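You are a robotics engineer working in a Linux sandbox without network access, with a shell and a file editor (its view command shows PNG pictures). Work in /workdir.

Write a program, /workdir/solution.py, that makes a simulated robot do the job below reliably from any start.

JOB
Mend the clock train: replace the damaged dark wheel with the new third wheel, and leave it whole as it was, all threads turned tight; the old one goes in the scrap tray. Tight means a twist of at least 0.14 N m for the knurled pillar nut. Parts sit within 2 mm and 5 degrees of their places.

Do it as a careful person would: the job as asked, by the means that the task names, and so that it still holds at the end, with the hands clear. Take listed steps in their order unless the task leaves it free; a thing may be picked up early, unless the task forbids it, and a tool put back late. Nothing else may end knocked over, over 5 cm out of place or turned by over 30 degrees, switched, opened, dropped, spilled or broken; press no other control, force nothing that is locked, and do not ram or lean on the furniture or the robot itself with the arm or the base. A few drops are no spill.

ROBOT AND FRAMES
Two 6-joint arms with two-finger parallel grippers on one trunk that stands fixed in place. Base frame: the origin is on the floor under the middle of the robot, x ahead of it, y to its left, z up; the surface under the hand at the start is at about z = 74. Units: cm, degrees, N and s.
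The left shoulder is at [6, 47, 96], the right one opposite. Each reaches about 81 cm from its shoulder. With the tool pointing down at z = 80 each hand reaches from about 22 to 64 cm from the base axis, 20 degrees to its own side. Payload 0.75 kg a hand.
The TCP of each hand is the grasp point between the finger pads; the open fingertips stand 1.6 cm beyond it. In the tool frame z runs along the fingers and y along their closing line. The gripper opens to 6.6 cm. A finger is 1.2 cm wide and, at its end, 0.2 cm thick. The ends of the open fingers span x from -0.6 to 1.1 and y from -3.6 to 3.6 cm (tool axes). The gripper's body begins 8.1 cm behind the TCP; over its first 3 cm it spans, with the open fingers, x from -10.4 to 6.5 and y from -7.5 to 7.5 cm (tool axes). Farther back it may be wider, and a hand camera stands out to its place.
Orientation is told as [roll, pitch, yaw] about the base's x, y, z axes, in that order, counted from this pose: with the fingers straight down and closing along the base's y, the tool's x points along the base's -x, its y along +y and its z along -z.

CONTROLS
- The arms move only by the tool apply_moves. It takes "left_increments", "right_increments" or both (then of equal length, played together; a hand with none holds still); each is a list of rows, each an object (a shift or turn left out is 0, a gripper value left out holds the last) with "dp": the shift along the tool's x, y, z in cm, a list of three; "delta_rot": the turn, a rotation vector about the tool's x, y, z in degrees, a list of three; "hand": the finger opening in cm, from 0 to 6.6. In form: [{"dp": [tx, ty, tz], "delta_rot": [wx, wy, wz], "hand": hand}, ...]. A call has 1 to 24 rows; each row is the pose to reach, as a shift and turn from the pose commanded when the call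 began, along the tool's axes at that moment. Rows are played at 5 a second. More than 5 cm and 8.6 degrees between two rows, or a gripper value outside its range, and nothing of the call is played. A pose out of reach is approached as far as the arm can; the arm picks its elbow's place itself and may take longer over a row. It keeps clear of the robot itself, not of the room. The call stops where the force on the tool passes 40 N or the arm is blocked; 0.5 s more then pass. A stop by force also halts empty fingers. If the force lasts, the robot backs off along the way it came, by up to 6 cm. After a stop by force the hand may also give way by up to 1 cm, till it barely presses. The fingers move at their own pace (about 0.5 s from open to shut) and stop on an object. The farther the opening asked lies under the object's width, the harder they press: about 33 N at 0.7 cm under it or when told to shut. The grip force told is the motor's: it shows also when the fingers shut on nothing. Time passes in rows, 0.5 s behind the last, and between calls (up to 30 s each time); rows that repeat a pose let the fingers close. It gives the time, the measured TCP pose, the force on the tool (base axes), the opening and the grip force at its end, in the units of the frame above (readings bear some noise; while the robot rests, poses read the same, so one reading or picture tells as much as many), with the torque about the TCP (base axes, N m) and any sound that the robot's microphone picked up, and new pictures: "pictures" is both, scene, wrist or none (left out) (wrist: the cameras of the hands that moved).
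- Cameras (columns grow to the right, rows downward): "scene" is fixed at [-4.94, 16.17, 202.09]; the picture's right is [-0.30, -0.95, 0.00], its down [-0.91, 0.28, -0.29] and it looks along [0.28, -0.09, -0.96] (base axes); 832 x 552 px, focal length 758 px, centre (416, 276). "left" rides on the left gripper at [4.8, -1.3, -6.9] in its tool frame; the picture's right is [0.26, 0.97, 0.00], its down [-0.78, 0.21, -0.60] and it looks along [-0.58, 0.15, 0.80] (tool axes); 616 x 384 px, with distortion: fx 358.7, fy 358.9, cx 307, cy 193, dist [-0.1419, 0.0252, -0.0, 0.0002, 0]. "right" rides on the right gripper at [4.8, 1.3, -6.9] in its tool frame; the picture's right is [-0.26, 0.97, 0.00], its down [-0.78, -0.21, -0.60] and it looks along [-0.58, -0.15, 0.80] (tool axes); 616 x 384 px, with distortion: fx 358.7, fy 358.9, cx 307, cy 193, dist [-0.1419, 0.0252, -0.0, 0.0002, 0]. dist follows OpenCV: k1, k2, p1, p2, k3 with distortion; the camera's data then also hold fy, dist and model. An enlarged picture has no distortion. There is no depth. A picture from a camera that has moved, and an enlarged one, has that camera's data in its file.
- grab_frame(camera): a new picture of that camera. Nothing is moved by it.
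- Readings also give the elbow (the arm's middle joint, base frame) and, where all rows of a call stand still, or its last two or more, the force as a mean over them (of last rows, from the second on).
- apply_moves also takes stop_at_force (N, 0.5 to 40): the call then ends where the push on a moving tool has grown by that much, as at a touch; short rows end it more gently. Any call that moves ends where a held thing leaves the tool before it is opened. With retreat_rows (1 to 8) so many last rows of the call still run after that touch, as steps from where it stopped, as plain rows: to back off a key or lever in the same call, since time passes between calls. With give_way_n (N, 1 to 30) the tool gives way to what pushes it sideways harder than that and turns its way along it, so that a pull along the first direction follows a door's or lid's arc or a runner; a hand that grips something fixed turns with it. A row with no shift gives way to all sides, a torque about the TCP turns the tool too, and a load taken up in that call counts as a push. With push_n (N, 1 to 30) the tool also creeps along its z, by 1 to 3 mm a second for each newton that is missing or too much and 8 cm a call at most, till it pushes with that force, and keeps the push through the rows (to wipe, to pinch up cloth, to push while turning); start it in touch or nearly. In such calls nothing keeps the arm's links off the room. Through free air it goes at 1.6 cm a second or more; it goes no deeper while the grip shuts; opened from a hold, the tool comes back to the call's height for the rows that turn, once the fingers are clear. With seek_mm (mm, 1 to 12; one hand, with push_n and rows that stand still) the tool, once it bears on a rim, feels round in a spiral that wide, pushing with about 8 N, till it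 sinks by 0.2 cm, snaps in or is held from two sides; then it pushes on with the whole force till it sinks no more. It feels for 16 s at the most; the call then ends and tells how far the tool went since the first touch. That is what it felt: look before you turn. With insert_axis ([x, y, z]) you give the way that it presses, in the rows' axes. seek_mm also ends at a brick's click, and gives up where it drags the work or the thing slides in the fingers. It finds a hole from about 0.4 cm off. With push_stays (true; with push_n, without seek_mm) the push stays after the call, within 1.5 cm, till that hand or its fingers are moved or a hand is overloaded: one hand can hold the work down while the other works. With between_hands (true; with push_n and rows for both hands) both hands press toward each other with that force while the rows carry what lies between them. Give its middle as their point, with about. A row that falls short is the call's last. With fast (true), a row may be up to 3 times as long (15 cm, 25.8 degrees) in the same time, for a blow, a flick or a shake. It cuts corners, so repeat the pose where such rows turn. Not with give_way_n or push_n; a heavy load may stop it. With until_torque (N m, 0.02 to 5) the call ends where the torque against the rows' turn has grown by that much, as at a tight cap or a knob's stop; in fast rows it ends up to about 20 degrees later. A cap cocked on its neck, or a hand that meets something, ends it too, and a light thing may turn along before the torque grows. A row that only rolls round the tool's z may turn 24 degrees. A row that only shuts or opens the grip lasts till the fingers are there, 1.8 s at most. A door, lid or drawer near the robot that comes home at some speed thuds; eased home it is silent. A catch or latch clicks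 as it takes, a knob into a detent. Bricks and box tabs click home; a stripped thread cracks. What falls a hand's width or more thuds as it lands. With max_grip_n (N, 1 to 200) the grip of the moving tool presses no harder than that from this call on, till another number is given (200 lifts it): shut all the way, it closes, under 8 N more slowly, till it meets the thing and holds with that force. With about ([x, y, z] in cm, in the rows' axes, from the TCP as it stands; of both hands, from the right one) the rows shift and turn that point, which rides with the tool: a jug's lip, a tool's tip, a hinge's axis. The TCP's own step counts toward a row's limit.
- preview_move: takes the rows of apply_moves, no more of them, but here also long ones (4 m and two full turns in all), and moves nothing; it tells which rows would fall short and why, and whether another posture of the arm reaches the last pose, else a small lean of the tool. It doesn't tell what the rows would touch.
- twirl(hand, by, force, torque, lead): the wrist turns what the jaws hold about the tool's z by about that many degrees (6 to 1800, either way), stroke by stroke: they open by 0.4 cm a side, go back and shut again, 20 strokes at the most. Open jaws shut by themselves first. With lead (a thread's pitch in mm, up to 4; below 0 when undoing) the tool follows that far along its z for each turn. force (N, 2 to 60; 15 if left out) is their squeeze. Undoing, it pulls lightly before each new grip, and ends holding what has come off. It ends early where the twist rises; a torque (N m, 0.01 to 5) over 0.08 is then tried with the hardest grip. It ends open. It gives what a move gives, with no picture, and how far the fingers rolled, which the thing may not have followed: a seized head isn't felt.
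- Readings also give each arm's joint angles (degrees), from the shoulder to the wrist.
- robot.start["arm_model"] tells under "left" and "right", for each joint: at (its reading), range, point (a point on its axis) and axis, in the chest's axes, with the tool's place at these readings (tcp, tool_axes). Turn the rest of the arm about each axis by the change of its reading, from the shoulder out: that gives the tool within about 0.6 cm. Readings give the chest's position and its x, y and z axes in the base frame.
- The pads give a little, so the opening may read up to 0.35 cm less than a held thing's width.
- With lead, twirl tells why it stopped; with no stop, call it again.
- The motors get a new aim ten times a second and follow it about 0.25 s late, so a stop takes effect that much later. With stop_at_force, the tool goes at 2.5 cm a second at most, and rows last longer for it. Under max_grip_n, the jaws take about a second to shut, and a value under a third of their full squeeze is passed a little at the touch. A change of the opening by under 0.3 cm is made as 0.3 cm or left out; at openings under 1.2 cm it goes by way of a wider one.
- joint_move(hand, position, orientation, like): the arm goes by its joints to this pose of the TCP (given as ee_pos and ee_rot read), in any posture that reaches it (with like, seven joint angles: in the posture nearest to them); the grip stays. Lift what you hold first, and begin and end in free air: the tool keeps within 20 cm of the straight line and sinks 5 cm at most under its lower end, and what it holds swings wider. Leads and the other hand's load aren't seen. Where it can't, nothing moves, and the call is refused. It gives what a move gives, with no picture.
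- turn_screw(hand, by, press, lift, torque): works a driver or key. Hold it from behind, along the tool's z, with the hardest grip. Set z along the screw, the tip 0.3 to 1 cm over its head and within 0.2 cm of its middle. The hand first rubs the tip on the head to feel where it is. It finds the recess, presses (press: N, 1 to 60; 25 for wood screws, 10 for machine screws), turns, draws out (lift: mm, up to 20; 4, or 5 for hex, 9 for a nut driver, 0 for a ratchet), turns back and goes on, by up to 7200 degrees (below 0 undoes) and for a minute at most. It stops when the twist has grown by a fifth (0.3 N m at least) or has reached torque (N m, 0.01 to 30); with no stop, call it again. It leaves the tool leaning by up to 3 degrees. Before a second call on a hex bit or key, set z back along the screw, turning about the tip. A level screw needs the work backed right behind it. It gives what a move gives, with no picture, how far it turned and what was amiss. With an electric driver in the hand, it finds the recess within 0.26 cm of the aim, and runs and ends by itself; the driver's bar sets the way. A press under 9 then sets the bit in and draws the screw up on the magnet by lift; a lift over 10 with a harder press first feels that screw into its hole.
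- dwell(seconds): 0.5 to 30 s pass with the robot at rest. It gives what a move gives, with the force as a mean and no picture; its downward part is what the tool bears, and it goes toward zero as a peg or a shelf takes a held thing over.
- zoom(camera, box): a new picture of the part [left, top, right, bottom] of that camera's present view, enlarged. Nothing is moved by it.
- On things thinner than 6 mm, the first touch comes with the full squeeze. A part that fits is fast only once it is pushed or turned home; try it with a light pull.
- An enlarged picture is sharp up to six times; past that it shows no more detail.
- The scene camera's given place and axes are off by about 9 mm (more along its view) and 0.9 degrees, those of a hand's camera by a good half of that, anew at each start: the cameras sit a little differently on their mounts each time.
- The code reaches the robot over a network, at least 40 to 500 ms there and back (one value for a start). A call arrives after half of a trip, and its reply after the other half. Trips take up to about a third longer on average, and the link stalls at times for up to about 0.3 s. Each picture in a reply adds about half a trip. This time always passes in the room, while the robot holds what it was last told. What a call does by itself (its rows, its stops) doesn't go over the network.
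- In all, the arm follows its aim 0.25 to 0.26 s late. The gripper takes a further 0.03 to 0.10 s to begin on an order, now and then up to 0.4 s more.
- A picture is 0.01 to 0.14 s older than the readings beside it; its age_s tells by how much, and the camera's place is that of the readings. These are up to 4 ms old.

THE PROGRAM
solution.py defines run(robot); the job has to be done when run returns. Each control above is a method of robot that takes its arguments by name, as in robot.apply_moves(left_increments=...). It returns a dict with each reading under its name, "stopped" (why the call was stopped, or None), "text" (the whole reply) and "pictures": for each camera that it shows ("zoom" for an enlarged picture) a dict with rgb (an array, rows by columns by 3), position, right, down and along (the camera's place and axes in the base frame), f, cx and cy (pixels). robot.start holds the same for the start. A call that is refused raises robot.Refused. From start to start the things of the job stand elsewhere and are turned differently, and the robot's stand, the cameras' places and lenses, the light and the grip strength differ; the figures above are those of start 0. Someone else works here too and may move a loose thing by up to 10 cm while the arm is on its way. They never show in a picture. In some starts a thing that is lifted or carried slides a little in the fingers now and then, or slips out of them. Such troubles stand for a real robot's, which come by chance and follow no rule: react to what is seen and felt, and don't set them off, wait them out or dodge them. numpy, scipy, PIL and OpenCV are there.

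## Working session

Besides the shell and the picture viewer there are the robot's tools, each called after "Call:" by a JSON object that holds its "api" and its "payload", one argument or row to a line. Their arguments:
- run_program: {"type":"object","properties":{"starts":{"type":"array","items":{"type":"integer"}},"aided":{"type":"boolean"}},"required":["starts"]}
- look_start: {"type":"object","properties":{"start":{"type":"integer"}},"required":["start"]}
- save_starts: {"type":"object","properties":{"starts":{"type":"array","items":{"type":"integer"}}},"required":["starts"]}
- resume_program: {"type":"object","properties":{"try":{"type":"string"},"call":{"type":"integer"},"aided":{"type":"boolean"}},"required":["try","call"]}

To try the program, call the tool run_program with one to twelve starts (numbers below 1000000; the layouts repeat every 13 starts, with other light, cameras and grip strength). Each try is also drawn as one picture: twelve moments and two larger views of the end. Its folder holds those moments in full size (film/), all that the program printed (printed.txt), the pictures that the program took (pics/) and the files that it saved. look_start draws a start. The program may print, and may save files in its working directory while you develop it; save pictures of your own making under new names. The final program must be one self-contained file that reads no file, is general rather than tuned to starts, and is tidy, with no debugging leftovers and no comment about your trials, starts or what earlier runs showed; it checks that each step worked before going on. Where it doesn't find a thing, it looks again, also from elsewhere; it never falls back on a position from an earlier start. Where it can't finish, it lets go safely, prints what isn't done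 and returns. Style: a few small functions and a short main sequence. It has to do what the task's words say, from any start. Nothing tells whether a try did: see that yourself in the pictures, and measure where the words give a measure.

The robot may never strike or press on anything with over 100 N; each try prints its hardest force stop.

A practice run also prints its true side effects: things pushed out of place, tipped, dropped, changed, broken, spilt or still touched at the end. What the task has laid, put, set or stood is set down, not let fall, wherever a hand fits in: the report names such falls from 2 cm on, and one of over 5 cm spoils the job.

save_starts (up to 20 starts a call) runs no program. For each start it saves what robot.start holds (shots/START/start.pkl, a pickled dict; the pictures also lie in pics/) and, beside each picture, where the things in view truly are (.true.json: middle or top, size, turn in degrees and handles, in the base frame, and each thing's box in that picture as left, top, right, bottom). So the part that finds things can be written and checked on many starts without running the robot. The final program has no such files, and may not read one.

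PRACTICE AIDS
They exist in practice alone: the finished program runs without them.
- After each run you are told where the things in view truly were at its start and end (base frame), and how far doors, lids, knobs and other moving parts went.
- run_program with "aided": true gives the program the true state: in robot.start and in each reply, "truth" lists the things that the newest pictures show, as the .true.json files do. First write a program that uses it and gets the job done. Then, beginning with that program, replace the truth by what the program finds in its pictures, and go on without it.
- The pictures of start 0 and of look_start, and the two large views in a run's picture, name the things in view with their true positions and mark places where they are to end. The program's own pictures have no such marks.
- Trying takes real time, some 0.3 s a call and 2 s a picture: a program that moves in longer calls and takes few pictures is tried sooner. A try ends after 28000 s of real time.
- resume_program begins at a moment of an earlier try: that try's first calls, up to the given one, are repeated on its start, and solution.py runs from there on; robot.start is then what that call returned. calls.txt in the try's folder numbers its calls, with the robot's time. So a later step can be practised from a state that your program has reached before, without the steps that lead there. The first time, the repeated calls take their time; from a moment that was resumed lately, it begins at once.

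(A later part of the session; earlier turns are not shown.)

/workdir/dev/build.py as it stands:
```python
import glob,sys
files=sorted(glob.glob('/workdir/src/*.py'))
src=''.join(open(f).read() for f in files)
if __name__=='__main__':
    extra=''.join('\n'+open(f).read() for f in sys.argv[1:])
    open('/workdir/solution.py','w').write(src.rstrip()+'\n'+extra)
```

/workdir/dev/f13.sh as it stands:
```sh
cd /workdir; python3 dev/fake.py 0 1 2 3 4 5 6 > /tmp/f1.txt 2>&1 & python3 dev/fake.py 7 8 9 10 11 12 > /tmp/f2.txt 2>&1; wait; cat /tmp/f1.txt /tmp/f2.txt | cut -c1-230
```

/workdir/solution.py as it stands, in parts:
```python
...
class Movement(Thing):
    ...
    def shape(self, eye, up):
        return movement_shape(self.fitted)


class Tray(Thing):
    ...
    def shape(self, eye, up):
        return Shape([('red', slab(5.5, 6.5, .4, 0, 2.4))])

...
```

```bash
cd /workdir && cut -c1-200 runs/078_start255/log.txt; python3 dev/build.py && diff solution.py keep/final_075.py; awk 'length>120' solution.py | wc -l; python3 -m pyflakes solution.py 2>/dev/null; cp solution.py keep/final_079.py; cp -r src keep/src_079; time bash dev/f13.sh; cmp solution.py keep/final_079.py
```

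```text
start 255 [27.95 -9.88 81.1 ]
  spot k1 scrap tray True [ 28.07 -25.72  73.62] az 45 tilt 0 sup 0.81 n 186 cpu 0.1
  spot k2 first pillar nut True [45.09  5.15 74.76] az 0 tilt 0 sup 0.82 n 40 cpu 0.1
  spot k3 second pillar nut True [31.5  -8.64 74.85] az 1 tilt 0 sup 0.83 n 40 cpu 0.1
  spot k4 train bridge True [35.91 -4.06 74.2 ] az -106 tilt 0 sup 1.00 n 332 cpu 0.6
  spot k5 new wheel True [ 29.74 -16.24  75.96] az 163 tilt 61 sup 0.84 n 130 cpu 0.8
parked t 351.8 [ 43.77 -46.8  110.6 ] gap 0.48 32.9 F [-0.2 -0.3 -0.6] T [ 0.03 -0.04 -0.01]
  rest r spare 1.25 None  cpu 0.0
  rest r spare 0.5 [ 25.5  -11.5   75.24] tool tilt 41 slack 5.5 cpu 0.1
  sight k6 r t 359.8 False [-0. -0.  0.  0.  0.  0.] sup 0.00 n 0 sd [0.16 0.16 0.16]
  spot k7 scrap tray True [ 28.07 -25.72  73.61] az 45 tilt 0 sup 0.81 n 186 cpu 0.2
  spot k8 first pillar nut True [45.07  5.16 74.8 ] az -0 tilt 0 sup 0.80 n 39 cpu 0.1
  spot k9 second pillar nut True [31.5  -8.65 74.82] az 1 tilt 0 sup 0.83 n 40 cpu 0.1
  spot k10 train bridge True [35.9  -4.06 74.19] az -106 tilt 0 sup 1.00 n 332 cpu 0.6
  spot k11 new wheel True [ 29.74 -16.25  75.95] az 163 tilt 61 sup 0.83 n 129 cpu 0.7
  rest r spare 1.25 None  cpu 0.0
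  rest r spare 0.5 [ 25.5  -11.5   75.24] tool tilt 41 slack 5.5 cpu 0.0
  sight k12 r t 372.6 False [-0. -0.  0.  0.  0.  0.] sup 0.00 n 0 sd [0.16 0.16 0.16]
  spot k13 scrap tray True [ 28.07 -25.72  73.61] az 45 tilt 0 sup 0.81 n 186 cpu 0.1
  spot k14 first pillar nut True [45.08  5.16 74.78] az -0 tilt 0 sup 0.82 n 40 cpu 0.1
  spot k15 second pillar nut True [31.5  -8.65 74.83] az 1 tilt 0 sup 0.83 n 40 cpu 0.1
  spot k16 train bridge True [35.9  -4.06 74.19] az -106 tilt 0 sup 1.00 n 332 cpu 0.5
  spot k17 new wheel True [ 29.73 -16.23  76.02] az 163 tilt 61 sup 0.86 n 133 cpu 0.7
  rest r spare 1.25 None  cpu 0.0
  rest r spare 0.5 [ 25.5  -11.5   75.24] tool tilt 41 slack 5.5 cpu 0.0
  sight k18 r t 385.4 False [-0. -0.  0.  0.  0.  0.] sup 0.00 n 0 sd [0.16 0.16 0.16]
  sight k19 r t 396.5 False [-0. -0.  0.  0.  0.  0.] sup 0.00 n 0 sd [0.16 0.16 0.16]
  spot k20 escape wheel True [ 25.34 -11.39  74.99] az 29 tilt 73 sup 0.83 n 125 cpu 0.7
laid t 396.5 [ 26.82 -10.31  79.75] gap 3.0 0.0 F [ 3.1  4.  -2.8] T [ 0.03 -0.06  0.03]
12d11
< import itertools
1486,1489c1485
<         """Takes a hand to a pose: up, over whatever lies between, and down. To a near one it may go straight.
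< 
<         Where no height will do, the shoulder lifts the arm in an arch.
<         """
---
>         """Takes a hand to a pose: up, over whatever lies between, and down. To a near one it may go straight."""
1493,1494c1489
<         heights = [TABLE] * int(np.linalg.norm((goal - hand.pose)[:3, 3]) < 4) + [86, 91, 97, 103]
<         for arch, height in itertools.product((0, 20, 35), heights):
---
>         for height in [TABLE] * int(np.linalg.norm((goal - hand.pose)[:3, 3]) < 4) + [86, 91, 97, 103]:
1498,1501c1493,1494
<             if up and down:
<                 across = [(up[-1] + top) / 2 - (0, arch, 0, 0, 0, 0), top] if arch else [top]
<                 if all(relief.passable(hand, *leg) for leg in zip(up[-1:] + across, across)):
<                     return hand.follow(up + across + down, gap=gap)
---
>             if up and down and relief.passable(hand, up[-1], top):
>                 return hand.follow(up + [top] + down, gap=gap)
1513c1506
<         """Takes the hand that is at work out of the way, with what it holds over the top of any leaflet."""
---
>         """Takes the hand that is at work out of the way."""
1515c1508
<             self.travel(self.busy, self.raised(self.busy, self.busy.home, 106))
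---
>             self.travel(self.busy, self.busy.home)
0
0 sim 646 calls 277 cpu 12 l85(-24,-11,-157) r91(16,-12,148) l29(1,-11,0) <esc 0.50 48,26 az90> l33(-23,10,141) -38 <new 1.25 48,17 az120> l60 l34 l33 r108 l108
1 sim 610 calls 259 cpu 12 l85(-17,10,-144) r90(16,10,-166) l29(1,-11,0) <esc 0.50 50,-19 az-75> r31(22,10,-86) -36 r33 r32 l33 r108 l108
2 sim 800 calls 361 cpu 11 r172(-2,-13,-34) r84(17,-15,-136) r24(4,-15,15) <esc 0.50 27,-18 az45> r28(22,-14,39) -37 <new 1.25 42,-8 az135> r76 r31 r33 r102 r192
3 sim 748 calls 338 cpu 10 r157(-4,-13,-40) r85(16,9,-168) r24(10,-14,-0) <esc 0.50 24,-19 az45> r29(24,-13,-0) -36 r32 r31 r33 r102 r199
4 sim 615 calls 261 cpu 12 l84(-16,9,-131) r89(17,-9,-152) l29(11,-12,-0) <esc 0.50 33,-19 az105> l32(24,-7,135) -39 l31 r33 l34 r108 l108
5 sim 604 calls 259 cpu 13 l86(-18,10,-150) r90(10,-11,-174) l29(-4,-11,-0) <esc 0.50 24,-25 az-1> r30(17,-14,-5) -37 l31 r31 r33 r103 l108
6 sim 605 calls 258 cpu 15 l85(-19,11,-159) r90(17,10,-168) r23(-4,-12,-0) <esc 0.50 48,-4 az-90> r32(8,9,-141) -36 r33 r33 r34 r103 l108
7 sim 715 calls 304 cpu 11 r144(13,-10,-68) r84(20,-10,-150) r25(10,-15,-0) <esc 0.50 26,-22 az45> r29(24,-12,-0) -37 r38 r31 r33 r102 r172
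8 sim 738 calls 316 cpu 11 r143(-10,-12,-54) r84(3,-12,-147) r23(-1,-17,-0) <esc 0.50 28,-13 az45> r28(14,-14,-0) -37 <new 1.25 44,-4 az-165> r63 r32 r33 r102 r172
9 sim 742 calls 315 cpu 11 r158(15,-9,-65) r85(20,-10,-168) r24(-1,-16,-0) <esc 0.50 28,-13 az45> r28(14,-14,-0) -37 r41 r32 r33 r103 r182
10 sim 783 calls 356 cpu 11 r173(-3,-13,-36) r84(17,-14,-139) r24(2,-16,-0) <esc 0.50 26,-16 az45> r28(22,-13,-0) -37 <new 1.25 36,-8 az105> r58 r31 r33 r103 r191
11 sim 626 calls 263 cpu 16 l85(-5,-12,-146) r91(17,9,178) l33(10,-11,165) <esc 0.50 28,17 az45> l31(-12,-12,96) -36 l36 l31 l39 r108 l108
12 sim 633 calls 274 cpu 14 l85(-21,10,-144) r91(22,9,133) l28(1,-11,-0) <esc 0.50 30,16 az60> l32(-12,-9,111) -36 <new 1.25 26,28 az-0> l53 l32 l33 r108 l108
real	1m27.900s
user	2m39.757s
sys	0m0.316s
```

Call:
{"api": "run_program", "payload": {
  "starts": [260,261,262,263,264,265,266,267,268,269,270,271],
  "aided": false
}}

```text
start 260: the program ran to its end; ended at 875 s after 459 calls; force stops 0; side effects: none; picture: runs/079_start260/film.png
truly, at the start (base frame, cm): spring barrel middle [38.5, 8.2, 78.9], turned -90.0 degrees; centre wheel middle [38.5, 4.5, 78.9], turned -90.0 degrees; third wheel middle [30.8, 16.9, 75.7], turned 88.0 degrees; escape wheel middle [38.5, -1.6, 78.9], turned -90.0 degrees; train bridge middle [38.5, 4.0, 81.8], turned -90.0 degrees; knurled pillar nut middle [38.5, 12.7, 82.7], turned -90.0 degrees; knurled pillar nut middle [38.5, -4.7, 82.7], turned -90.0 degrees; damaged dark wheel middle [38.5, 1.2, 78.9], turned -90.0 degrees; scrap top [35.5, -16.5, 74.4], turned -90.0 degrees; scrap tray middle [35.5, -16.5, 75.2], turned -90.0 degrees; wheel block middle [36.0, 23.0, 75.0], turned -90.0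 degrees; leaflet middle [60.8, 6.8, 87.3], turned -101.0 degrees; sweep hand middle [25.5, 43.5, 76.1], turned -90.0 degrees
truly, at the end (base frame, cm): spring barrel middle [38.5, 8.2, 78.9], turned -90.0 degrees; centre wheel middle [38.5, 4.5, 78.9], turned -90.0 degrees; third wheel middle [38.5, 1.2, 78.9], turned -31.0 degrees; escape wheel middle [38.5, -1.6, 78.9], turned 132.0 degrees; train bridge middle [38.5, 4.0, 81.8], turned -90.0 degrees; knurled pillar nut middle [38.5, 12.7, 82.7], turned -25.0 degrees; knurled pillar nut middle [38.5, -4.7, 82.7], turned -31.0 degrees; damaged dark wheel middle [35.6, -16.4, 76.1], turned -176.0 degrees; scrap top [35.5, -16.5, 74.4], turned -90.0 degrees; glazed clock bezel middle [42.0, 54.5, 74.7], turned -90.0 degrees; long clock hand middle [25.9, 49.0, 76.0], turned -90.0 degrees; sweep hand middle [25.5, 43.5, 76.1], turned -90.0 degrees; hands board middle [25.7, 53.0, 75.0], turned -90.0 degrees; wheel block middle [36.0, 23.0, 75.0], turned -90.0 degrees; leaflet middle [66.4, 73.5, 87.3], turned -90.0 degrees; wooden clock case middle [42.9, 73.5, 75.1], turned -90.0 degrees

start 261: the program ran to its end; ended at 757 s after 404 calls; force stops 0; side effects: none; picture: runs/079_start261/film.png
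truly, at the start (base frame, cm): spring barrel middle [38.5, 8.2, 78.9], turned -90.0 degrees; centre wheel middle [38.5, 4.5, 78.9], turned -90.0 degrees; third wheel middle [46.3, -2.5, 75.8], turned 167.0 degrees; escape wheel middle [38.5, -1.6, 78.9], turned -90.0 degrees; train bridge middle [38.5, 4.0, 81.8], turned -90.0 degrees; knurled pillar nut middle [38.5, 12.7, 82.7], turned -90.0 degrees; knurled pillar nut middle [38.5, -4.7, 82.7], turned -90.0 degrees; damaged dark wheel middle [38.5, 1.2, 78.9], turned -90.0 degrees; scrap top [35.5, -16.5, 74.4], turned -90.0 degrees; wheel block middle [36.0, 23.0, 75.0], turned -90.0 degrees; scrap tray middle [35.5, -16.5, 75.2], turned -90.0 degrees; leaflet middle [68.1, 7.6, 87.3], turned -86.0 degrees; sweep hand middle [25.5, 43.5, 76.1], turned -90.0 degrees
truly, at the end (base frame, cm): spring barrel middle [38.5, 8.2, 78.9], turned -90.0 degrees; centre wheel middle [38.5, 4.5, 78.9], turned -90.0 degrees; third wheel middle [38.5, 1.2, 78.9], turned -94.0 degrees; escape wheel middle [38.5, -1.6, 78.9], turned -13.0 degrees; train bridge middle [38.5, 4.0, 81.8], turned -90.0 degrees; knurled pillar nut middle [38.5, 12.7, 82.7], turned -63.0 degrees; knurled pillar nut middle [38.5, -4.7, 82.7], turned -59.0 degrees; damaged dark wheel middle [35.4, -16.3, 76.1], turned -131.0 degrees; scrap top [35.5, -16.5, 74.4], turned -90.0 degrees; glazed clock bezel middle [42.0, 54.5, 74.7], turned -90.0 degrees; long clock hand middle [25.9, 49.0, 76.0], turned -90.0 degrees; sweep hand middle [25.5, 43.5, 76.1], turned -90.0 degrees; short clock hand middle [25.0, 54.5, 76.0], turned -90.0 degrees; hands board middle [25.7, 53.0, 75.0], turned -90.0 degrees; wheel block middle [36.0, 23.0, 75.0], turned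 -90.0 degrees; leaflet middle [66.4, 73.5, 87.3], turned -90.0 degrees

start 262: the program ran to its end; ended at 1003 s after 516 calls; force stops 0; side effects: none; picture: runs/079_start262/film.png
truly, at the start (base frame, cm): spring barrel middle [54.2, -7.3, 78.9], turned -135.0 degrees; centre wheel middle [51.6, -9.9, 78.9], turned -135.0 degrees; third wheel middle [50.6, 18.2, 75.7], turned 56.0 degrees; escape wheel middle [47.3, -14.2, 78.9], turned -135.0 degrees; train bridge middle [51.3, -10.3, 81.8], turned -135.0 degrees; knurled pillar nut middle [57.4, -4.1, 82.7], turned -135.0 degrees; knurled pillar nut middle [45.1, -16.4, 82.7], turned -135.0 degrees; damaged dark wheel middle [49.3, -12.2, 78.9], turned -135.0 degrees; scrap top [34.6, -22.6, 74.4], turned -135.0 degrees; scrap tray middle [34.6, -22.6, 75.2], turned -135.0 degrees; leaflet middle [72.5, -24.0, 87.3], turned -151.0 degrees; wheel block middle [55.7, 10.5, 75.0], turned -129.0 degrees
truly, at the end (base frame, cm): spring barrel middle [54.2, -7.3, 78.9], turned -135.0 degrees; centre wheel middle [51.6, -9.9, 78.9], turned -135.0 degrees; third wheel middle [49.3, -12.2, 78.9], turned -21.0 degrees; escape wheel middle [47.3, -14.2, 78.9], turned 177.0 degrees; train bridge middle [51.3, -10.3, 81.8], turned -135.0 degrees; knurled pillar nut middle [57.4, -4.1, 82.7], turned -127.0 degrees; knurled pillar nut middle [45.1, -16.4, 82.7], turned -116.0 degrees; damaged dark wheel middle [34.8, -22.6, 76.1], turned -91.0 degrees; scrap top [34.6, -22.6, 74.4], turned -135.0 degrees; scrap tray middle [34.6, -22.6, 75.2], turned -135.0 degrees

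start 263: the program ran to its end; ended at 955 s after 471 calls; force stops 0; side effects: none; picture: runs/079_start263/film.png
truly, at the start (base frame, cm): spring barrel middle [54.2, -7.3, 78.9], turned -135.0 degrees; centre wheel middle [51.6, -9.9, 78.9], turned -135.0 degrees; third wheel middle [49.4, 7.2, 75.7], turned -51.0 degrees; escape wheel middle [47.3, -14.2, 78.9], turned -135.0 degrees; train bridge middle [51.3, -10.3, 81.8], turned -135.0 degrees; knurled pillar nut middle [57.4, -4.1, 82.7], turned -135.0 degrees; knurled pillar nut middle [45.1, -16.4, 82.7], turned -135.0 degrees; damaged dark wheel middle [49.3, -12.2, 78.9], turned -135.0 degrees; scrap top [34.6, -22.6, 74.4], turned -135.0 degrees; scrap tray middle [34.6, -22.6, 75.2], turned -135.0 degrees; wheel block middle [62.9, 4.9, 75.0], turned -135.0 degrees
truly, at the end (base frame, cm): spring barrel middle [54.2, -7.3, 78.9], turned -135.0 degrees; centre wheel middle [51.6, -9.9, 78.9], turned -135.0 degrees; third wheel middle [49.3, -12.2, 78.9], turned -18.0 degrees; escape wheel middle [47.3, -14.2, 78.9], turned 163.0 degrees; train bridge middle [51.3, -10.3, 81.8], turned -135.0 degrees; knurled pillar nut middle [57.4, -4.1, 82.7], turned -31.0 degrees; knurled pillar nut middle [45.1, -16.4, 82.7], turned -67.0 degrees; damaged dark wheel middle [34.7, -22.5, 76.1], turned -90.0 degrees; scrap top [34.6, -22.6, 74.4], turned -135.0 degrees; leaflet middle [69.8, -27.8, 87.3], turned -116.0 degrees; scrap tray middle [34.6, -22.6, 75.2], turned -135.0 degrees

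start 264: the program ran to its end; ended at 1107 s after 516 calls; force stops 0; side effects: none; picture: runs/079_start264/film.png
truly, at the start (base frame, cm): spring barrel middle [38.5, 8.2, 78.9], turned -90.0 degrees; centre wheel middle [38.5, 4.5, 78.9], turned -90.0 degrees; third wheel middle [28.4, 9.8, 75.7], turned 100.0 degrees; escape wheel middle [38.5, -1.6, 78.9], turned -90.0 degrees; train bridge middle [38.5, 4.0, 81.8], turned -90.0 degrees; knurled pillar nut middle [38.5, 12.7, 82.7], turned -90.0 degrees; knurled pillar nut middle [38.5, -4.7, 82.7], turned -90.0 degrees; damaged dark wheel middle [38.5, 1.2, 78.9], turned -90.0 degrees; scrap top [42.8, -13.3, 74.4], turned -91.0 degrees; wheel block middle [36.0, 23.0, 75.0], turned -90.0 degrees; scrap tray middle [42.8, -13.3, 75.2], turned -91.0 degrees; leaflet middle [66.9, 10.4, 87.3], turned -98.0 degrees; sweep hand middle [25.5, 43.5, 76.1], turned -90.0 degrees; long clock hand middle [25.9, 49.0, 76.0], turned -90.0 degrees
truly, at the end (base frame, cm): spring barrel middle [38.5, 8.2, 78.9], turned -90.0 degrees; centre wheel middle [38.5, 4.5, 78.9], turned -90.0 degrees; third wheel middle [38.5, 1.2, 78.9], turned 29.0 degrees; escape wheel middle [38.5, -1.6, 78.9], turned -49.0 degrees; train bridge middle [38.5, 4.0, 81.8], turned -90.0 degrees; knurled pillar nut middle [38.5, 12.7, 82.7], turned -87.0 degrees; knurled pillar nut middle [38.5, -4.7, 82.7], turned -14.0 degrees; damaged dark wheel middle [43.0, -13.3, 76.1], turned -146.0 degrees; scrap top [42.8, -13.3, 74.4], turned -91.0 degrees; glazed clock bezel middle [42.0, 54.5, 74.7], turned -90.0 degrees; hour stud middle [27.9, 59.8, 76.1], turned -90.0 degrees; long clock hand middle [25.9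, 49.0, 76.0], turned -90.0 degrees; short clock hand middle [25.0, 54.5, 76.0], turned -90.0 degrees; sweep hand middle [25.5, 43.5, 76.1], turned -90.0 degrees; hands board middle [25.7, 53.0, 75.0], turned -90.0 degrees; hour stud middle [23.5, 59.8, 76.1], turned -90.0 degrees
Trying again: the first pillar nut slipped out of the fingers.

start 265: the program ran to its end; ended at 971 s after 443 calls; force stops 0; side effects: none; picture: runs/079_start265/film.png
truly, at the start (base frame, cm): spring barrel middle [38.5, -1.8, 78.9], turned -90.0 degrees; centre wheel middle [38.5, -5.5, 78.9], turned -90.0 degrees; third wheel middle [33.7, 23.4, 75.7], turned 78.0 degrees; escape wheel middle [38.5, -11.6, 78.9], turned -90.0 degrees; train bridge middle [38.5, -6.0, 81.8], turned -90.0 degrees; knurled pillar nut middle [38.5, 2.7, 82.7], turned -90.0 degrees; knurled pillar nut middle [38.5, -14.7, 82.7], turned -90.0 degrees; damaged dark wheel middle [38.5, -8.8, 78.9], turned -90.0 degrees; scrap top [35.5, -26.5, 74.4], turned -90.0 degrees; wheel block middle [36.0, 13.0, 75.0], turned -90.0 degrees; sweep hand middle [25.5, 33.5, 76.1], turned -90.0 degrees; scrap tray middle [35.5, -26.5, 75.2], turned -90.0 degrees; leaflet middle [65.5, -8.2, 87.3], turned -99.0 degrees; long clock hand middle [25.9, 39.0, 76.0], turned -90.0 degrees; hands board middle [25.7, 43.0, 75.0], turned -90.0 degrees; short clock hand middle [25.0, 44.5, 76.0], turned -90.0 degrees
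truly, at the end (base frame, cm): spring barrel middle [38.5, -1.8, 78.9], turned -90.0 degrees; centre wheel middle [38.5, -5.5, 78.9], turned -90.0 degrees; third wheel middle [38.5, -8.8, 78.9], turned 49.0 degrees; escape wheel middle [38.5, -11.6, 78.9], turned -86.0 degrees; train bridge middle [38.5, -6.0, 81.8], turned -90.0 degrees; knurled pillar nut middle [38.5, 2.7, 82.7], turned -64.0 degrees; knurled pillar nut middle [38.5, -14.7, 82.7], turned -58.0 degrees; damaged dark wheel middle [32.0, -23.3, 76.1], turned 148.0 degrees; scrap top [35.5, -26.5, 74.4], turned -90.0 degrees; glazed clock bezel middle [42.0, 44.5, 74.7], turned -90.0 degrees; hour stud middle [27.9, 49.8, 76.1], turned -90.0 degrees; leaflet middle [66.4, 63.5, 87.3], turned -90.0 degrees; wooden clock case middle [42.9, 63.5, 75.1], turned -90.0 degrees; short clock hand middle [25.0, 44.5, 76.0], turned -90.0 degrees; hour stud middle [23.5, 49.8, 76.1], turned -90.0 degrees; long clock hand middle [25.9, 39.0, 76.0], turned -90.0 degrees

start 266: the program ran to its end; ended at 1231 s after 552 calls; force stops 0; side effects: none; picture: runs/079_start266/film.png
truly, at the start (base frame, cm): spring barrel middle [38.5, 8.2, 78.9], turned -90.0 degrees; centre wheel middle [38.5, 4.5, 78.9], turned -90.0 degrees; third wheel middle [47.5, 6.8, 75.7], turned -34.0 degrees; escape wheel middle [38.5, -1.6, 78.9], turned -90.0 degrees; train bridge middle [38.5, 4.0, 81.8], turned -90.0 degrees; knurled pillar nut middle [38.5, 12.7, 82.7], turned -90.0 degrees; knurled pillar nut middle [38.5, -4.7, 82.7], turned -90.0 degrees; damaged dark wheel middle [38.5, 1.2, 78.9], turned -90.0 degrees; scrap top [35.5, -16.5, 74.4], turned -90.0 degrees; scrap tray middle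 [35.5, -16.5, 75.2], turned -90.0 degrees; wheel block middle [36.0, 23.0, 75.0], turned -90.0 degrees; sweep hand middle [25.5, 43.5, 76.1], turned -90.0 degrees; leaflet middle [67.4, 8.0, 87.3], turned -86.0 degrees; long clock hand middle [25.9, 49.0, 76.0], turned -90.0 degrees
truly, at the end (base frame, cm): spring barrel middle [38.5, 8.2, 78.9], turned -89.0 degrees; centre wheel middle [38.5, 4.5, 78.9], turned -90.0 degrees; third wheel middle [38.5, 1.2, 78.9], turned -100.0 degrees; escape wheel middle [38.5, -1.6, 78.9], turned -120.0 degrees; train bridge middle [38.5, 4.0, 81.8], turned -90.0 degrees; knurled pillar nut middle [38.5, 12.7, 82.7], turned -28.0 degrees; knurled pillar nut middle [38.5, -4.7, 82.7], turned -119.0 degrees; damaged dark wheel middle [35.3, -16.5, 76.1], turned -131.0 degrees; scrap top [35.5, -16.5, 74.4], turned -90.0 degrees; glazed clock bezel middle [42.0, 54.5, 74.7], turned -90.0 degrees; long clock hand middle [25.9, 49.0, 76.0], turned -90.0 degrees; sweep hand middle [25.5, 43.5, 76.1], turned -90.0 degrees; hands board middle [25.7, 53.0, 75.0], turned -90.0 degrees; leaflet middle [66.4, 73.5, 87.3], turned -90.0 degrees; wheel block middle [36.0, 23.0, 75.0], turned -90.0 degrees
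Trying again: the second pillar nut slipped out of the fingers.
Trying again: the second pillar nut slipped out of the fingers.
Trying again: the train bridge slipped out of the fingers.
Trying again: the new wheel slipped out of the fingers.

start 267: the program ran to its end; ended at 915 s after 421 calls; force stops 0; side effects: none; picture: runs/079_start267/film.png
truly, at the start (base frame, cm): spring barrel middle [50.7, -10.8, 78.9], turned -135.0 degrees; centre wheel middle [48.1, -13.5, 78.9], turned -135.0 degrees; third wheel middle [42.4, -2.4, 75.7], turned -130.0 degrees; escape wheel middle [43.8, -17.8, 78.9], turned -135.0 degrees; train bridge middle [47.7, -13.8, 81.8], turned -135.0 degrees; knurled pillar nut middle [53.9, -7.6, 82.7], turned -135.0 degrees; knurled pillar nut middle [41.6, -19.9, 82.7], turned -135.0 degrees; damaged dark wheel middle [45.8, -15.8, 78.9], turned -135.0 degrees; scrap top [36.9, -27.3, 74.4], turned 47.0 degrees; wheel block middle [59.4, 1.4, 75.0], turned -135.0 degrees; scrap tray middle [36.9, -27.3, 75.2], turned 47.0 degrees; sweep hand middle [66.5, 23.3, 76.1], turned -135.0 degrees
truly, at the end (base frame, cm): spring barrel middle [50.7, -10.8, 78.9], turned -135.0 degrees; centre wheel middle [48.1, -13.5, 78.9], turned -135.0 degrees; third wheel middle [45.8, -15.7, 78.9], turned 28.0 degrees; escape wheel middle [43.8, -17.7, 78.9], turned 172.0 degrees; train bridge middle [47.7, -13.8, 81.8], turned -135.0 degrees; knurled pillar nut middle [53.9, -7.6, 82.7], turned -114.0 degrees; knurled pillar nut middle [41.6, -19.9, 82.7], turned -91.0 degrees; damaged dark wheel middle [36.8, -27.4, 76.1], turned -59.0 degrees; scrap top [36.9, -27.3, 74.4], turned 47.0 degrees; scrap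 tray middle [36.9, -27.3, 75.2], turned 47.0 degrees; leaflet middle [73.2, -25.6, 87.3], turned -136.0 degrees

start 268: the program ran to its end; ended at 915 s after 443 calls; force stops 0; side effects: none; picture: runs/079_start268/film.png
truly, at the start (base frame, cm): spring barrel middle [50.7, -10.8, 78.9], turned -135.0 degrees; centre wheel middle [48.1, -13.5, 78.9], turned -135.0 degrees; third wheel middle [32.9, -16.9, 75.7], turned -64.0 degrees; escape wheel middle [43.8, -17.8, 78.9], turned -135.0 degrees; train bridge middle [47.7, -13.8, 81.8], turned -135.0 degrees; knurled pillar nut middle [53.9, -7.6, 82.7], turned -135.0 degrees; knurled pillar nut middle [41.6, -19.9, 82.7], turned -135.0 degrees; damaged dark wheel middle [45.8, -15.8, 78.9], turned -135.0 degrees; scrap top [31.1, -26.2, 74.4], turned -135.0 degrees; leaflet middle [59.1, -30.3, 87.3], turned -133.0 degrees; scrap tray middle [31.1, -26.2, 75.2], turned -135.0 degrees; wheel block middle [59.4, 1.4, 75.0], turned -135.0 degrees
truly, at the end (base frame, cm): spring barrel middle [50.7, -10.8, 78.9], turned -135.0 degrees; centre wheel middle [48.1, -13.5, 78.9], turned -135.0 degrees; third wheel middle [45.8, -15.7, 78.9], turned 148.0 degrees; escape wheel middle [43.7, -17.8, 78.9], turned -18.0 degrees; train bridge middle [47.7, -13.8, 81.8], turned -135.0 degrees; knurled pillar nut middle [53.9, -7.6, 82.7], turned -145.0 degrees; knurled pillar nut middle [41.6, -19.9, 82.7], turned -84.0 degrees; damaged dark wheel middle [30.9, -26.3, 76.2], turned -80.0 degrees; scrap top [31.0, -26.3, 74.4], turned -134.0 degrees; leaflet middle [59.1, -30.3, 87.3], turned -133.0 degrees; scrap tray middle [31.0, -26.3, 75.2], turned -134.0 degrees

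start 269: the program ran to its end; ended at 1173 s after 506 calls; force stops 0; side effects: none; picture: runs/079_start269/film.png
truly, at the start (base frame, cm): spring barrel middle [50.7, -10.8, 78.9], turned -135.0 degrees; centre wheel middle [48.1, -13.5, 78.9], turned -135.0 degrees; third wheel middle [38.3, -9.0, 75.7], turned -97.0 degrees; escape wheel middle [43.8, -17.8, 78.9], turned -135.0 degrees; train bridge middle [47.7, -13.8, 81.8], turned -135.0 degrees; knurled pillar nut middle [53.9, -7.6, 82.7], turned -135.0 degrees; knurled pillar nut middle [41.6, -19.9, 82.7], turned -135.0 degrees; damaged dark wheel middle [45.8, -15.8, 78.9], turned -135.0 degrees; scrap top [36.3, -27.9, 74.4], turned 133.0 degrees; scrap tray middle [36.3, -27.9, 75.2], turned 133.0 degrees; wheel block middle [59.4, 1.4, 75.0], turned -135.0 degrees
truly, at the end (base frame, cm): spring barrel middle [50.7, -10.8, 78.9], turned -135.0 degrees; centre wheel middle [48.1, -13.5, 78.9], turned -135.0 degrees; third wheel middle [45.8, -15.7, 78.9], turned -86.0 degrees; escape wheel middle [43.8, -17.7, 78.9], turned 165.0 degrees; train bridge middle [47.8, -13.8, 81.8], turned -135.0 degrees; knurled pillar nut middle [53.9, -7.6, 82.7], turned -72.0 degrees; knurled pillar nut middle [41.6, -19.9, 82.7], turned -92.0 degrees; damaged dark wheel middle [36.2, -28.0, 76.1], turned 136.0 degrees; scrap top [36.3, -27.9, 74.4], turned 133.0 degrees; scrap tray middle [36.3, -27.9, 75.2], turned 133.0 degrees

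start 270: the program ran to its end; ended at 1094 s after 545 calls; force stops 0; side effects: none; picture: runs/079_start270/film.png
truly, at the start (base frame, cm): spring barrel middle [54.2, -7.3, 78.9], turned -135.0 degrees; centre wheel middle [51.6, -9.9, 78.9], turned -135.0 degrees; third wheel middle [51.5, 0.7, 75.8], turned 143.0 degrees; escape wheel middle [47.3, -14.2, 78.9], turned -135.0 degrees; train bridge middle [51.3, -10.3, 81.8], turned -135.0 degrees; knurled pillar nut middle [57.4, -4.1, 82.7], turned -135.0 degrees; knurled pillar nut middle [45.1, -16.4, 82.7], turned -135.0 degrees; damaged dark wheel middle [49.3, -12.2, 78.9], turned -135.0 degrees; scrap top [34.6, -22.6, 74.4], turned -135.0 degrees; scrap tray middle [34.6, -22.6, 75.2], turned -135.0 degrees; leaflet middle [70.8, -20.6, 87.3], turned -127.0 degrees
truly, at the end (base frame, cm): spring barrel middle [54.2, -7.3, 78.9], turned -135.0 degrees; centre wheel middle [51.6, -9.9, 78.9], turned -135.0 degrees; third wheel middle [49.3, -12.2, 78.9], turned 145.0 degrees; escape wheel middle [47.3, -14.2, 78.9], turned 153.0 degrees; train bridge middle [51.2, -10.3, 81.8], turned -135.0 degrees; knurled pillar nut middle [57.4, -4.1, 82.7], turned -101.0 degrees; knurled pillar nut middle [45.1, -16.4, 82.7], turned -87.0 degrees; damaged dark wheel middle [32.3, -24.3, 76.2], turned -125.0 degrees; scrap top [34.6, -22.6, 74.4], turned -135.0 degrees; scrap tray middle [34.6, -22.6, 75.2], turned -135.0 degrees

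start 271: the program ran to its end; ended at 1169 s after 594 calls; force stops 0; side effects: none; picture: runs/079_start271/film.png
truly, at the start (base frame, cm): spring barrel middle [38.5, 8.2, 78.9], turned -90.0 degrees; centre wheel middle [38.5, 4.5, 78.9], turned -90.0 degrees; third wheel middle [43.9, 7.4, 76.9], turned 176.0 degrees; escape wheel middle [38.5, -1.6, 78.9], turned -90.0 degrees; train bridge middle [38.5, 4.0, 81.8], turned -90.0 degrees; knurled pillar nut middle [38.5, 12.7, 82.7], turned -90.0 degrees; knurled pillar nut middle [38.5, -4.7, 82.7], turned -90.0 degrees; damaged dark wheel middle [38.5, 1.3, 78.9], turned -90.0 degrees; scrap top [35.5, -16.5, 74.4], turned -90.0 degrees; scrap tray middle [35.5, -16.5, 75.2], turned -90.0 degrees; wheel block middle [36.0, 23.0, 75.0], turned -90.0 degrees; leaflet middle [62.0, 15.7, 87.3], turned -85.0 degrees; sweep hand middle [25.5, 43.5, 76.1], turned -90.0 degrees; long clock hand middle [25.8, 49.0, 76.0], turned -90.0 degrees
truly, at the end (base frame, cm): spring barrel middle [38.5, 8.2, 78.9], turned -90.0 degrees; centre wheel middle [38.5, 4.5, 78.9], turned -90.0 degrees; third wheel middle [38.5, 1.3, 78.9], turned -63.0 degrees; escape wheel middle [38.5, -1.5, 78.9], turned -106.0 degrees; train bridge middle [38.5, 4.0, 81.8], turned -90.0 degrees; knurled pillar nut middle [38.5, 12.7, 82.7], turned -27.0 degrees; knurled pillar nut middle [38.5, -4.7, 82.7], turned -20.0 degrees; damaged dark wheel middle [35.5, -16.7, 76.1], turned -115.0 degrees; scrap top [35.5, -16.5, 74.4], turned -90.0 degrees; glazed clock bezel middle [42.0, 54.5, 74.7], turned -90.0 degrees; hour stud middle [27.9, 59.8, 76.1], turned -90.0 degrees; long clock hand middle [25.8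, 49.0, 76.0], turned -90.0 degrees; sweep hand middle [25.5, 43.5, 76.1], turned -90.0 degrees; short clock hand middle [24.9, 54.5, 76.0], turned -90.0 degrees; hands board middle [25.7, 53.0, 75.0], turned -90.0 degrees; hour stud middle [23.5, 59.8, 76.1], turned -90.0 degrees
truly, parts that move: light switch rocker turns from -7 (shut) to 7 (open) degrees: 7 at the start, 7 to 7 on the way, 7 at the end
Trying again: the train bridge slipped out of the fingers.
Trying again: the new wheel slipped out of the fingers.
Trying again: the escape wheel slipped out of the fingers.
```

```bash
cd /workdir && cmp solution.py keep/final_079.py && echo same && ls runs/079_start265 runs/079_start265/film && for s in $(seq 260 271); do echo "$s: $(tr '\n' '|' < runs/079_start$s/printed.txt)"; done
python3 - <<'EOF'
import cv2,numpy as np
ims=[]
for s in range(260,272):
    im=cv2.imread(f'/workdir/runs/079_start{s}/film.png'); h,w=im.shape[:2]
    c=im[600:,:640].copy(); cv2.putText(c,str(s),(25,30),cv2.FONT_HERSHEY_SIMPLEX,1,(255,255,255),2); ims.append(c)
for k in range(2):
    g=ims[6*k:6*k+6]
    cv2.imwrite(f'/tmp/end079_{k}.png',np.vstack([np.hstack(g[i:i+2]) for i in (0,2,4)]))
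EOF
```

```text
same
runs/079_start265:
calls.txt
film
film.png
pics
printed.txt
solution.py

runs/079_start265/film:
00_0s.png
01_21s.png
02_74s.png
03_116s.png
04_168s.png
05_276s.png
06_371s.png
07_498s.png
08_568s.png
09_661s.png
10_834s.png
11_971s.png
260: 
261: 
262: 
263: 
264: Trying again: the first pillar nut slipped out of the fingers.|
265: 
266: Trying again: the second pillar nut slipped out of the fingers.|Trying again: the second pillar nut slipped out of the fingers.|Trying again: the train bridge slipped out of the fingers.|Trying again: the new wheel slipped out of the fingers.|
267: 
268: 
269: 
270: 
271: Trying again: the train bridge slipped out of the fingers.|Trying again: the new wheel slipped out of the fingers.|Trying again: the escape wheel slipped out of the fingers.|
```

View /tmp/end079_0.png

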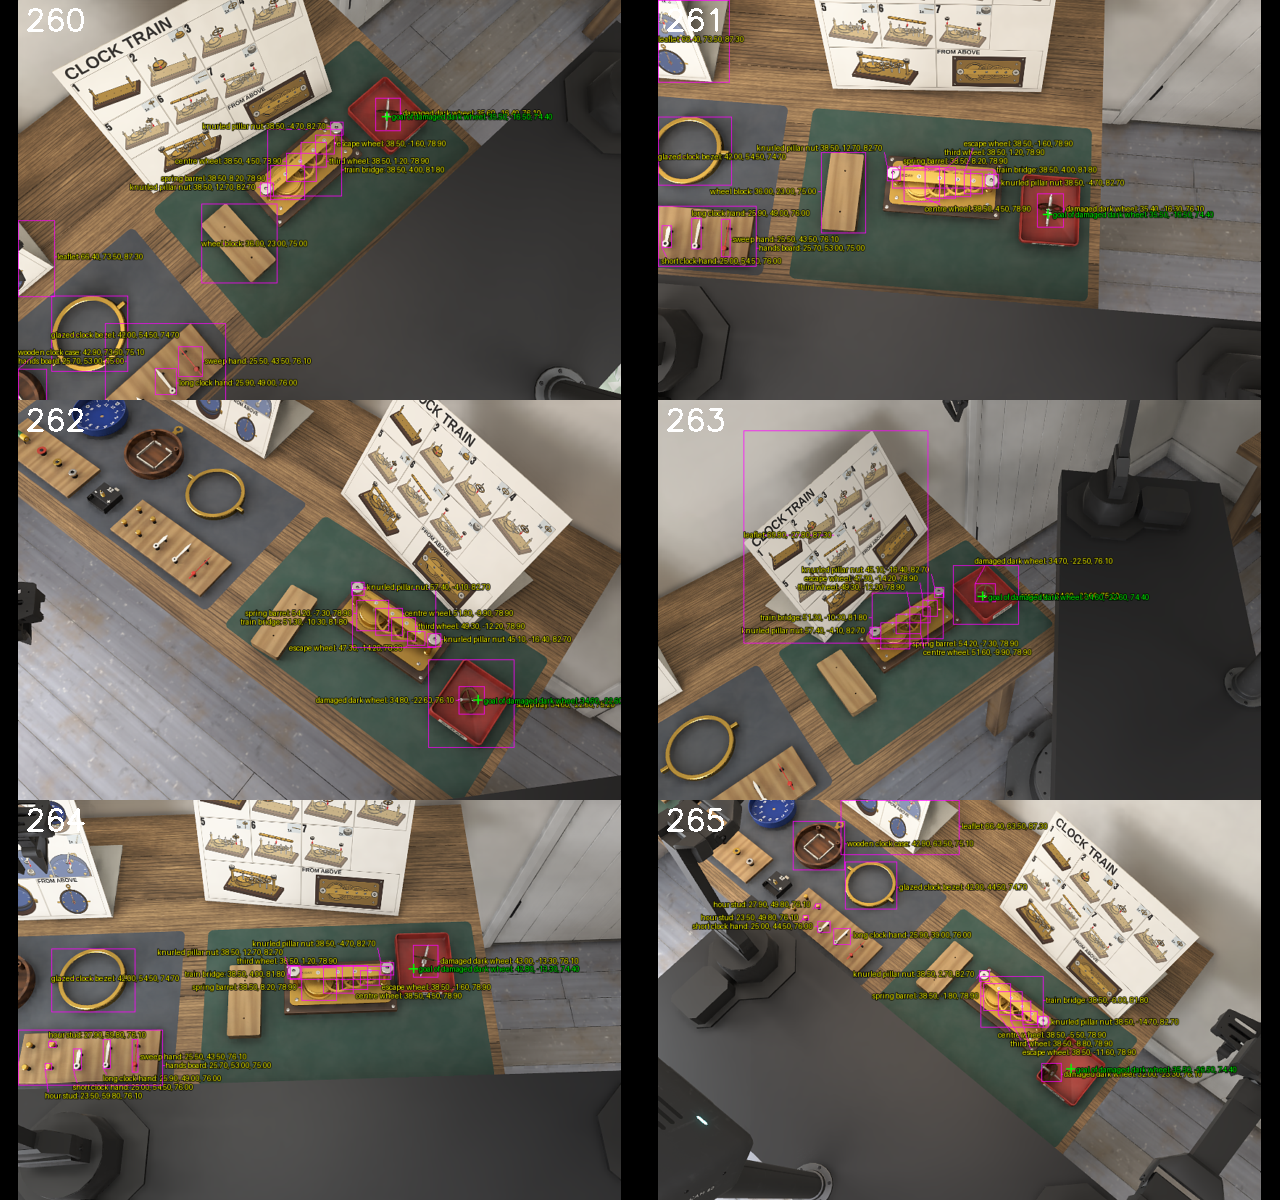

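View /tmp/end079_1.png

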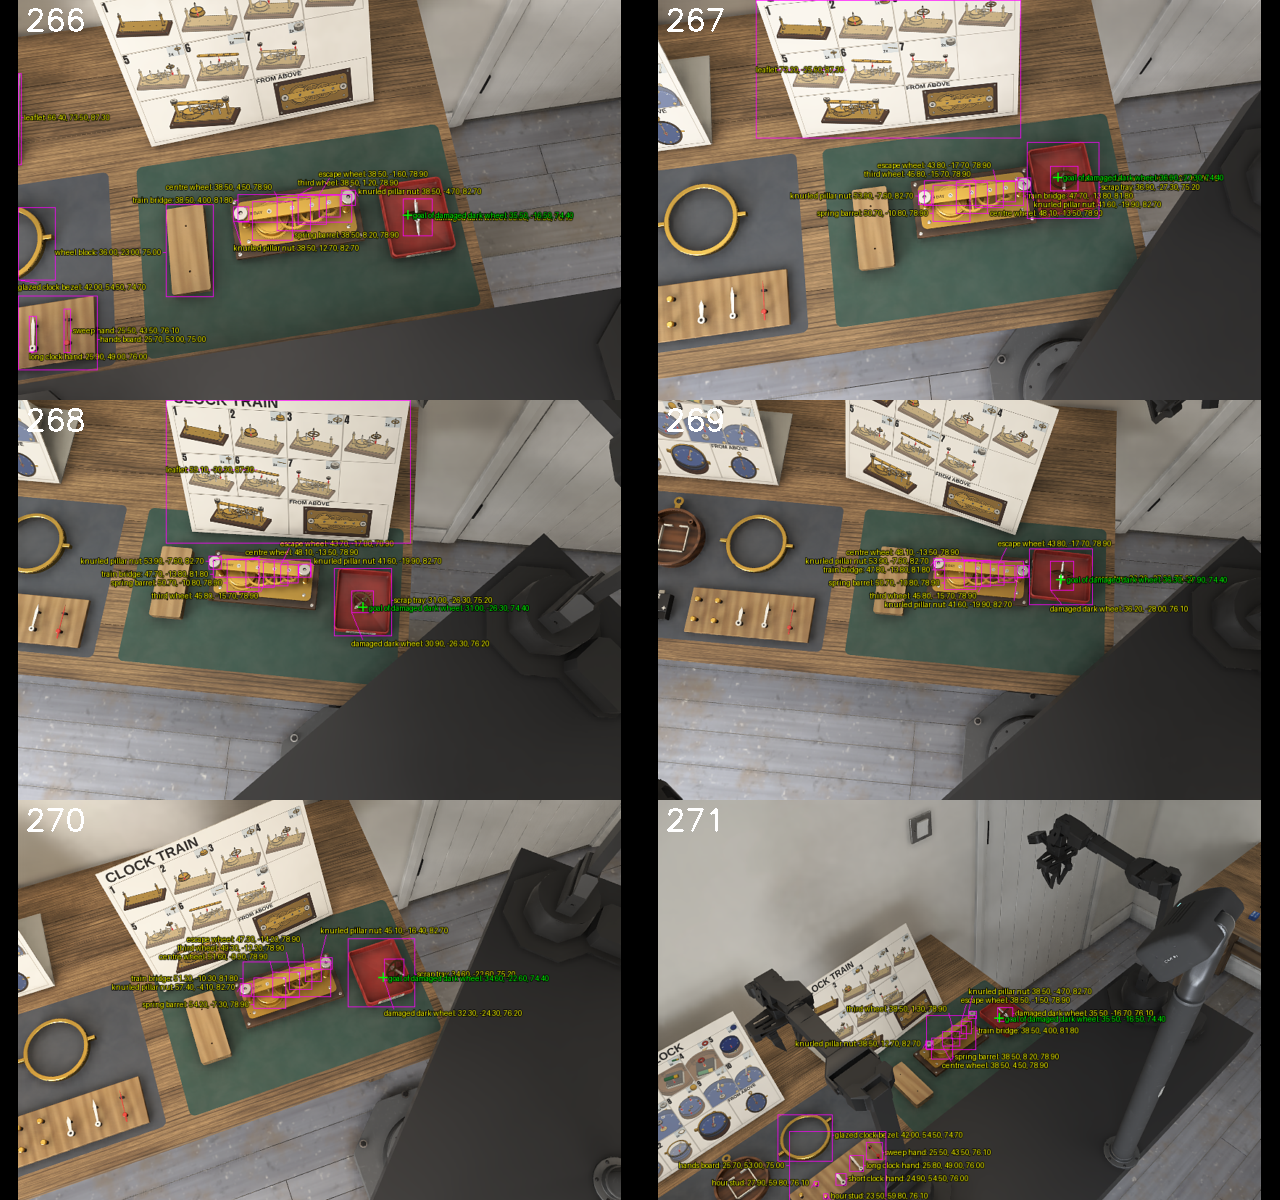

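```bash
cd /workdir && for s in 265 266 271 260; do echo $s; ls runs/079_start$s/pics | grep png | tail -14 | tr '\n' ' '; echo; done; grep -n -i "thud\|crack\|sound" runs/079_start2*/calls.txt | head; python3 - <<'EOF'
import cv2,glob
for s in (265,266,271): 
    f=sorted(glob.glob(f'/workdir/runs/079_start{s}/film/*.png'))[-1]; print(f,cv2.imread(f).shape)
EOF
```

```text
265
346_scene.png 347_zoom.png 349_right.png 356_right.png 358_right.png 361_right.png 376_right.png 382_right.png 384_right.png 387_right.png 429_left.png 437_left.png 440_left.png 443_left.png 
266
440_scene.png 441_zoom.png 443_left.png 450_left.png 453_left.png 456_left.png 475_right.png 484_right.png 486_right.png 489_right.png 545_left.png 553_left.png 555_left.png 558_left.png 
271
508_right.png 510_right.png 512_right.png 514_scene.png 515_zoom.png 517_right.png 523_right.png 525_right.png 528_right.png 576_right.png 595_left.png 601_left.png 603_left.png 606_left.png 
260
355_scene.png 356_zoom.png 358_left.png 367_left.png 369_left.png 372_left.png 393_right.png 401_right.png 404_right.png 407_right.png 451_left.png 458_left.png 460_left.png 463_left.png 
/workdir/runs/079_start265/film/11_971s.png (400, 640, 3)
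/workdir/runs/079_start266/film/11_1231s.png (400, 640, 3)
/workdir/runs/079_start271/film/11_1169s.png (400, 640, 3)
```

```bash
cd /workdir && python3 - <<'EOF'
import cv2,glob,numpy as np
def L(p,t):
    im=cv2.resize(cv2.imread(p),(640,400),interpolation=cv2.INTER_CUBIC); cv2.putText(im,t,(10,25),cv2.FONT_HERSHEY_SIMPLEX,.7,(255,255,255),2); return im
def crop(s,cx,cy):
    f=sorted(glob.glob(f'runs/079_start{s}/film/*.png'))[-1]; im=cv2.imread(f)[cy-50:cy+50,cx-80:cx+80]; cv2.imwrite('/tmp/c.png',im); return L('/tmp/c.png',f'{s} end, tray')
ims=[crop(265,430,272),crop(270,382,172),L('runs/079_start260/pics/451_left.png','260 (no slip)'),L('runs/079_start266/pics/545_left.png','266'),L('runs/079_start271/pics/595_left.png','271'),L('runs/079_start271/pics/576_right.png','271')]
cv2.imwrite('/tmp/close079.png',np.vstack([np.hstack(ims[i:i+2]) for i in (0,2,4)]))
for s in (260,266,271): print(s,[p.split('/')[-1] for p in sorted(glob.glob(f'runs/079_start{s}/pics/*zoom.png'))])
EOF
```

```text
260 ['005_zoom.png', '007_zoom.png', '018_zoom.png', '160_zoom.png', '189_zoom.png', '218_zoom.png', '219_zoom.png', '221_zoom.png', '276_zoom.png', '291_zoom.png', '356_zoom.png']
266 ['005_zoom.png', '007_zoom.png', '019_zoom.png', '130_zoom.png', '131_zoom.png', '133_zoom.png', '147_zoom.png', '148_zoom.png', '150_zoom.png', '162_zoom.png', '201_zoom.png', '202_zoom.png', '203_zoom.png', '205_zoom.png', '207_zoom.png', '223_zoom.png', '245_zoom.png', '267_zoom.png', '269_zoom.png', '298_zoom.png', '323_zoom.png', '324_zoom.png', '326_zoom.png', '366_zoom.png', '367_zoom.png', '368_zoom.png', '369_zoom.png', '370_zoom.png', '372_zoom.png', '374_zoom.png', '406_zoom.png', '441_zoom.png']
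271 ['005_zoom.png', '007_zoom.png', '018_zoom.png', '019_zoom.png', '020_zoom.png', '022_zoom.png', '023_zoom.png', '024_zoom.png', '025_zoom.png', '164_zoom.png', '165_zoom.png', '166_zoom.png', '168_zoom.png', '170_zoom.png', '196_zoom.png', '227_zoom.png', '252_zoom.png', '253_zoom.png', '255_zoom.png', '324_zoom.png', '325_zoom.png', '326_zoom.png', '327_zoom.png', '328_zoom.png', '330_zoom.png', '332_zoom.png', '365_zoom.png', '403_zoom.png', '404_zoom.png', '405_zoom.png', '406_zoom.png', '408_zoom.png', '409_zoom.png', '410_zoom.png', '411_zoom.png', '412_zoom.png', '413_zoom.png', '414_zoom.png', '421_zoom.png', '475_zoom.png', '515_zoom.png']
```

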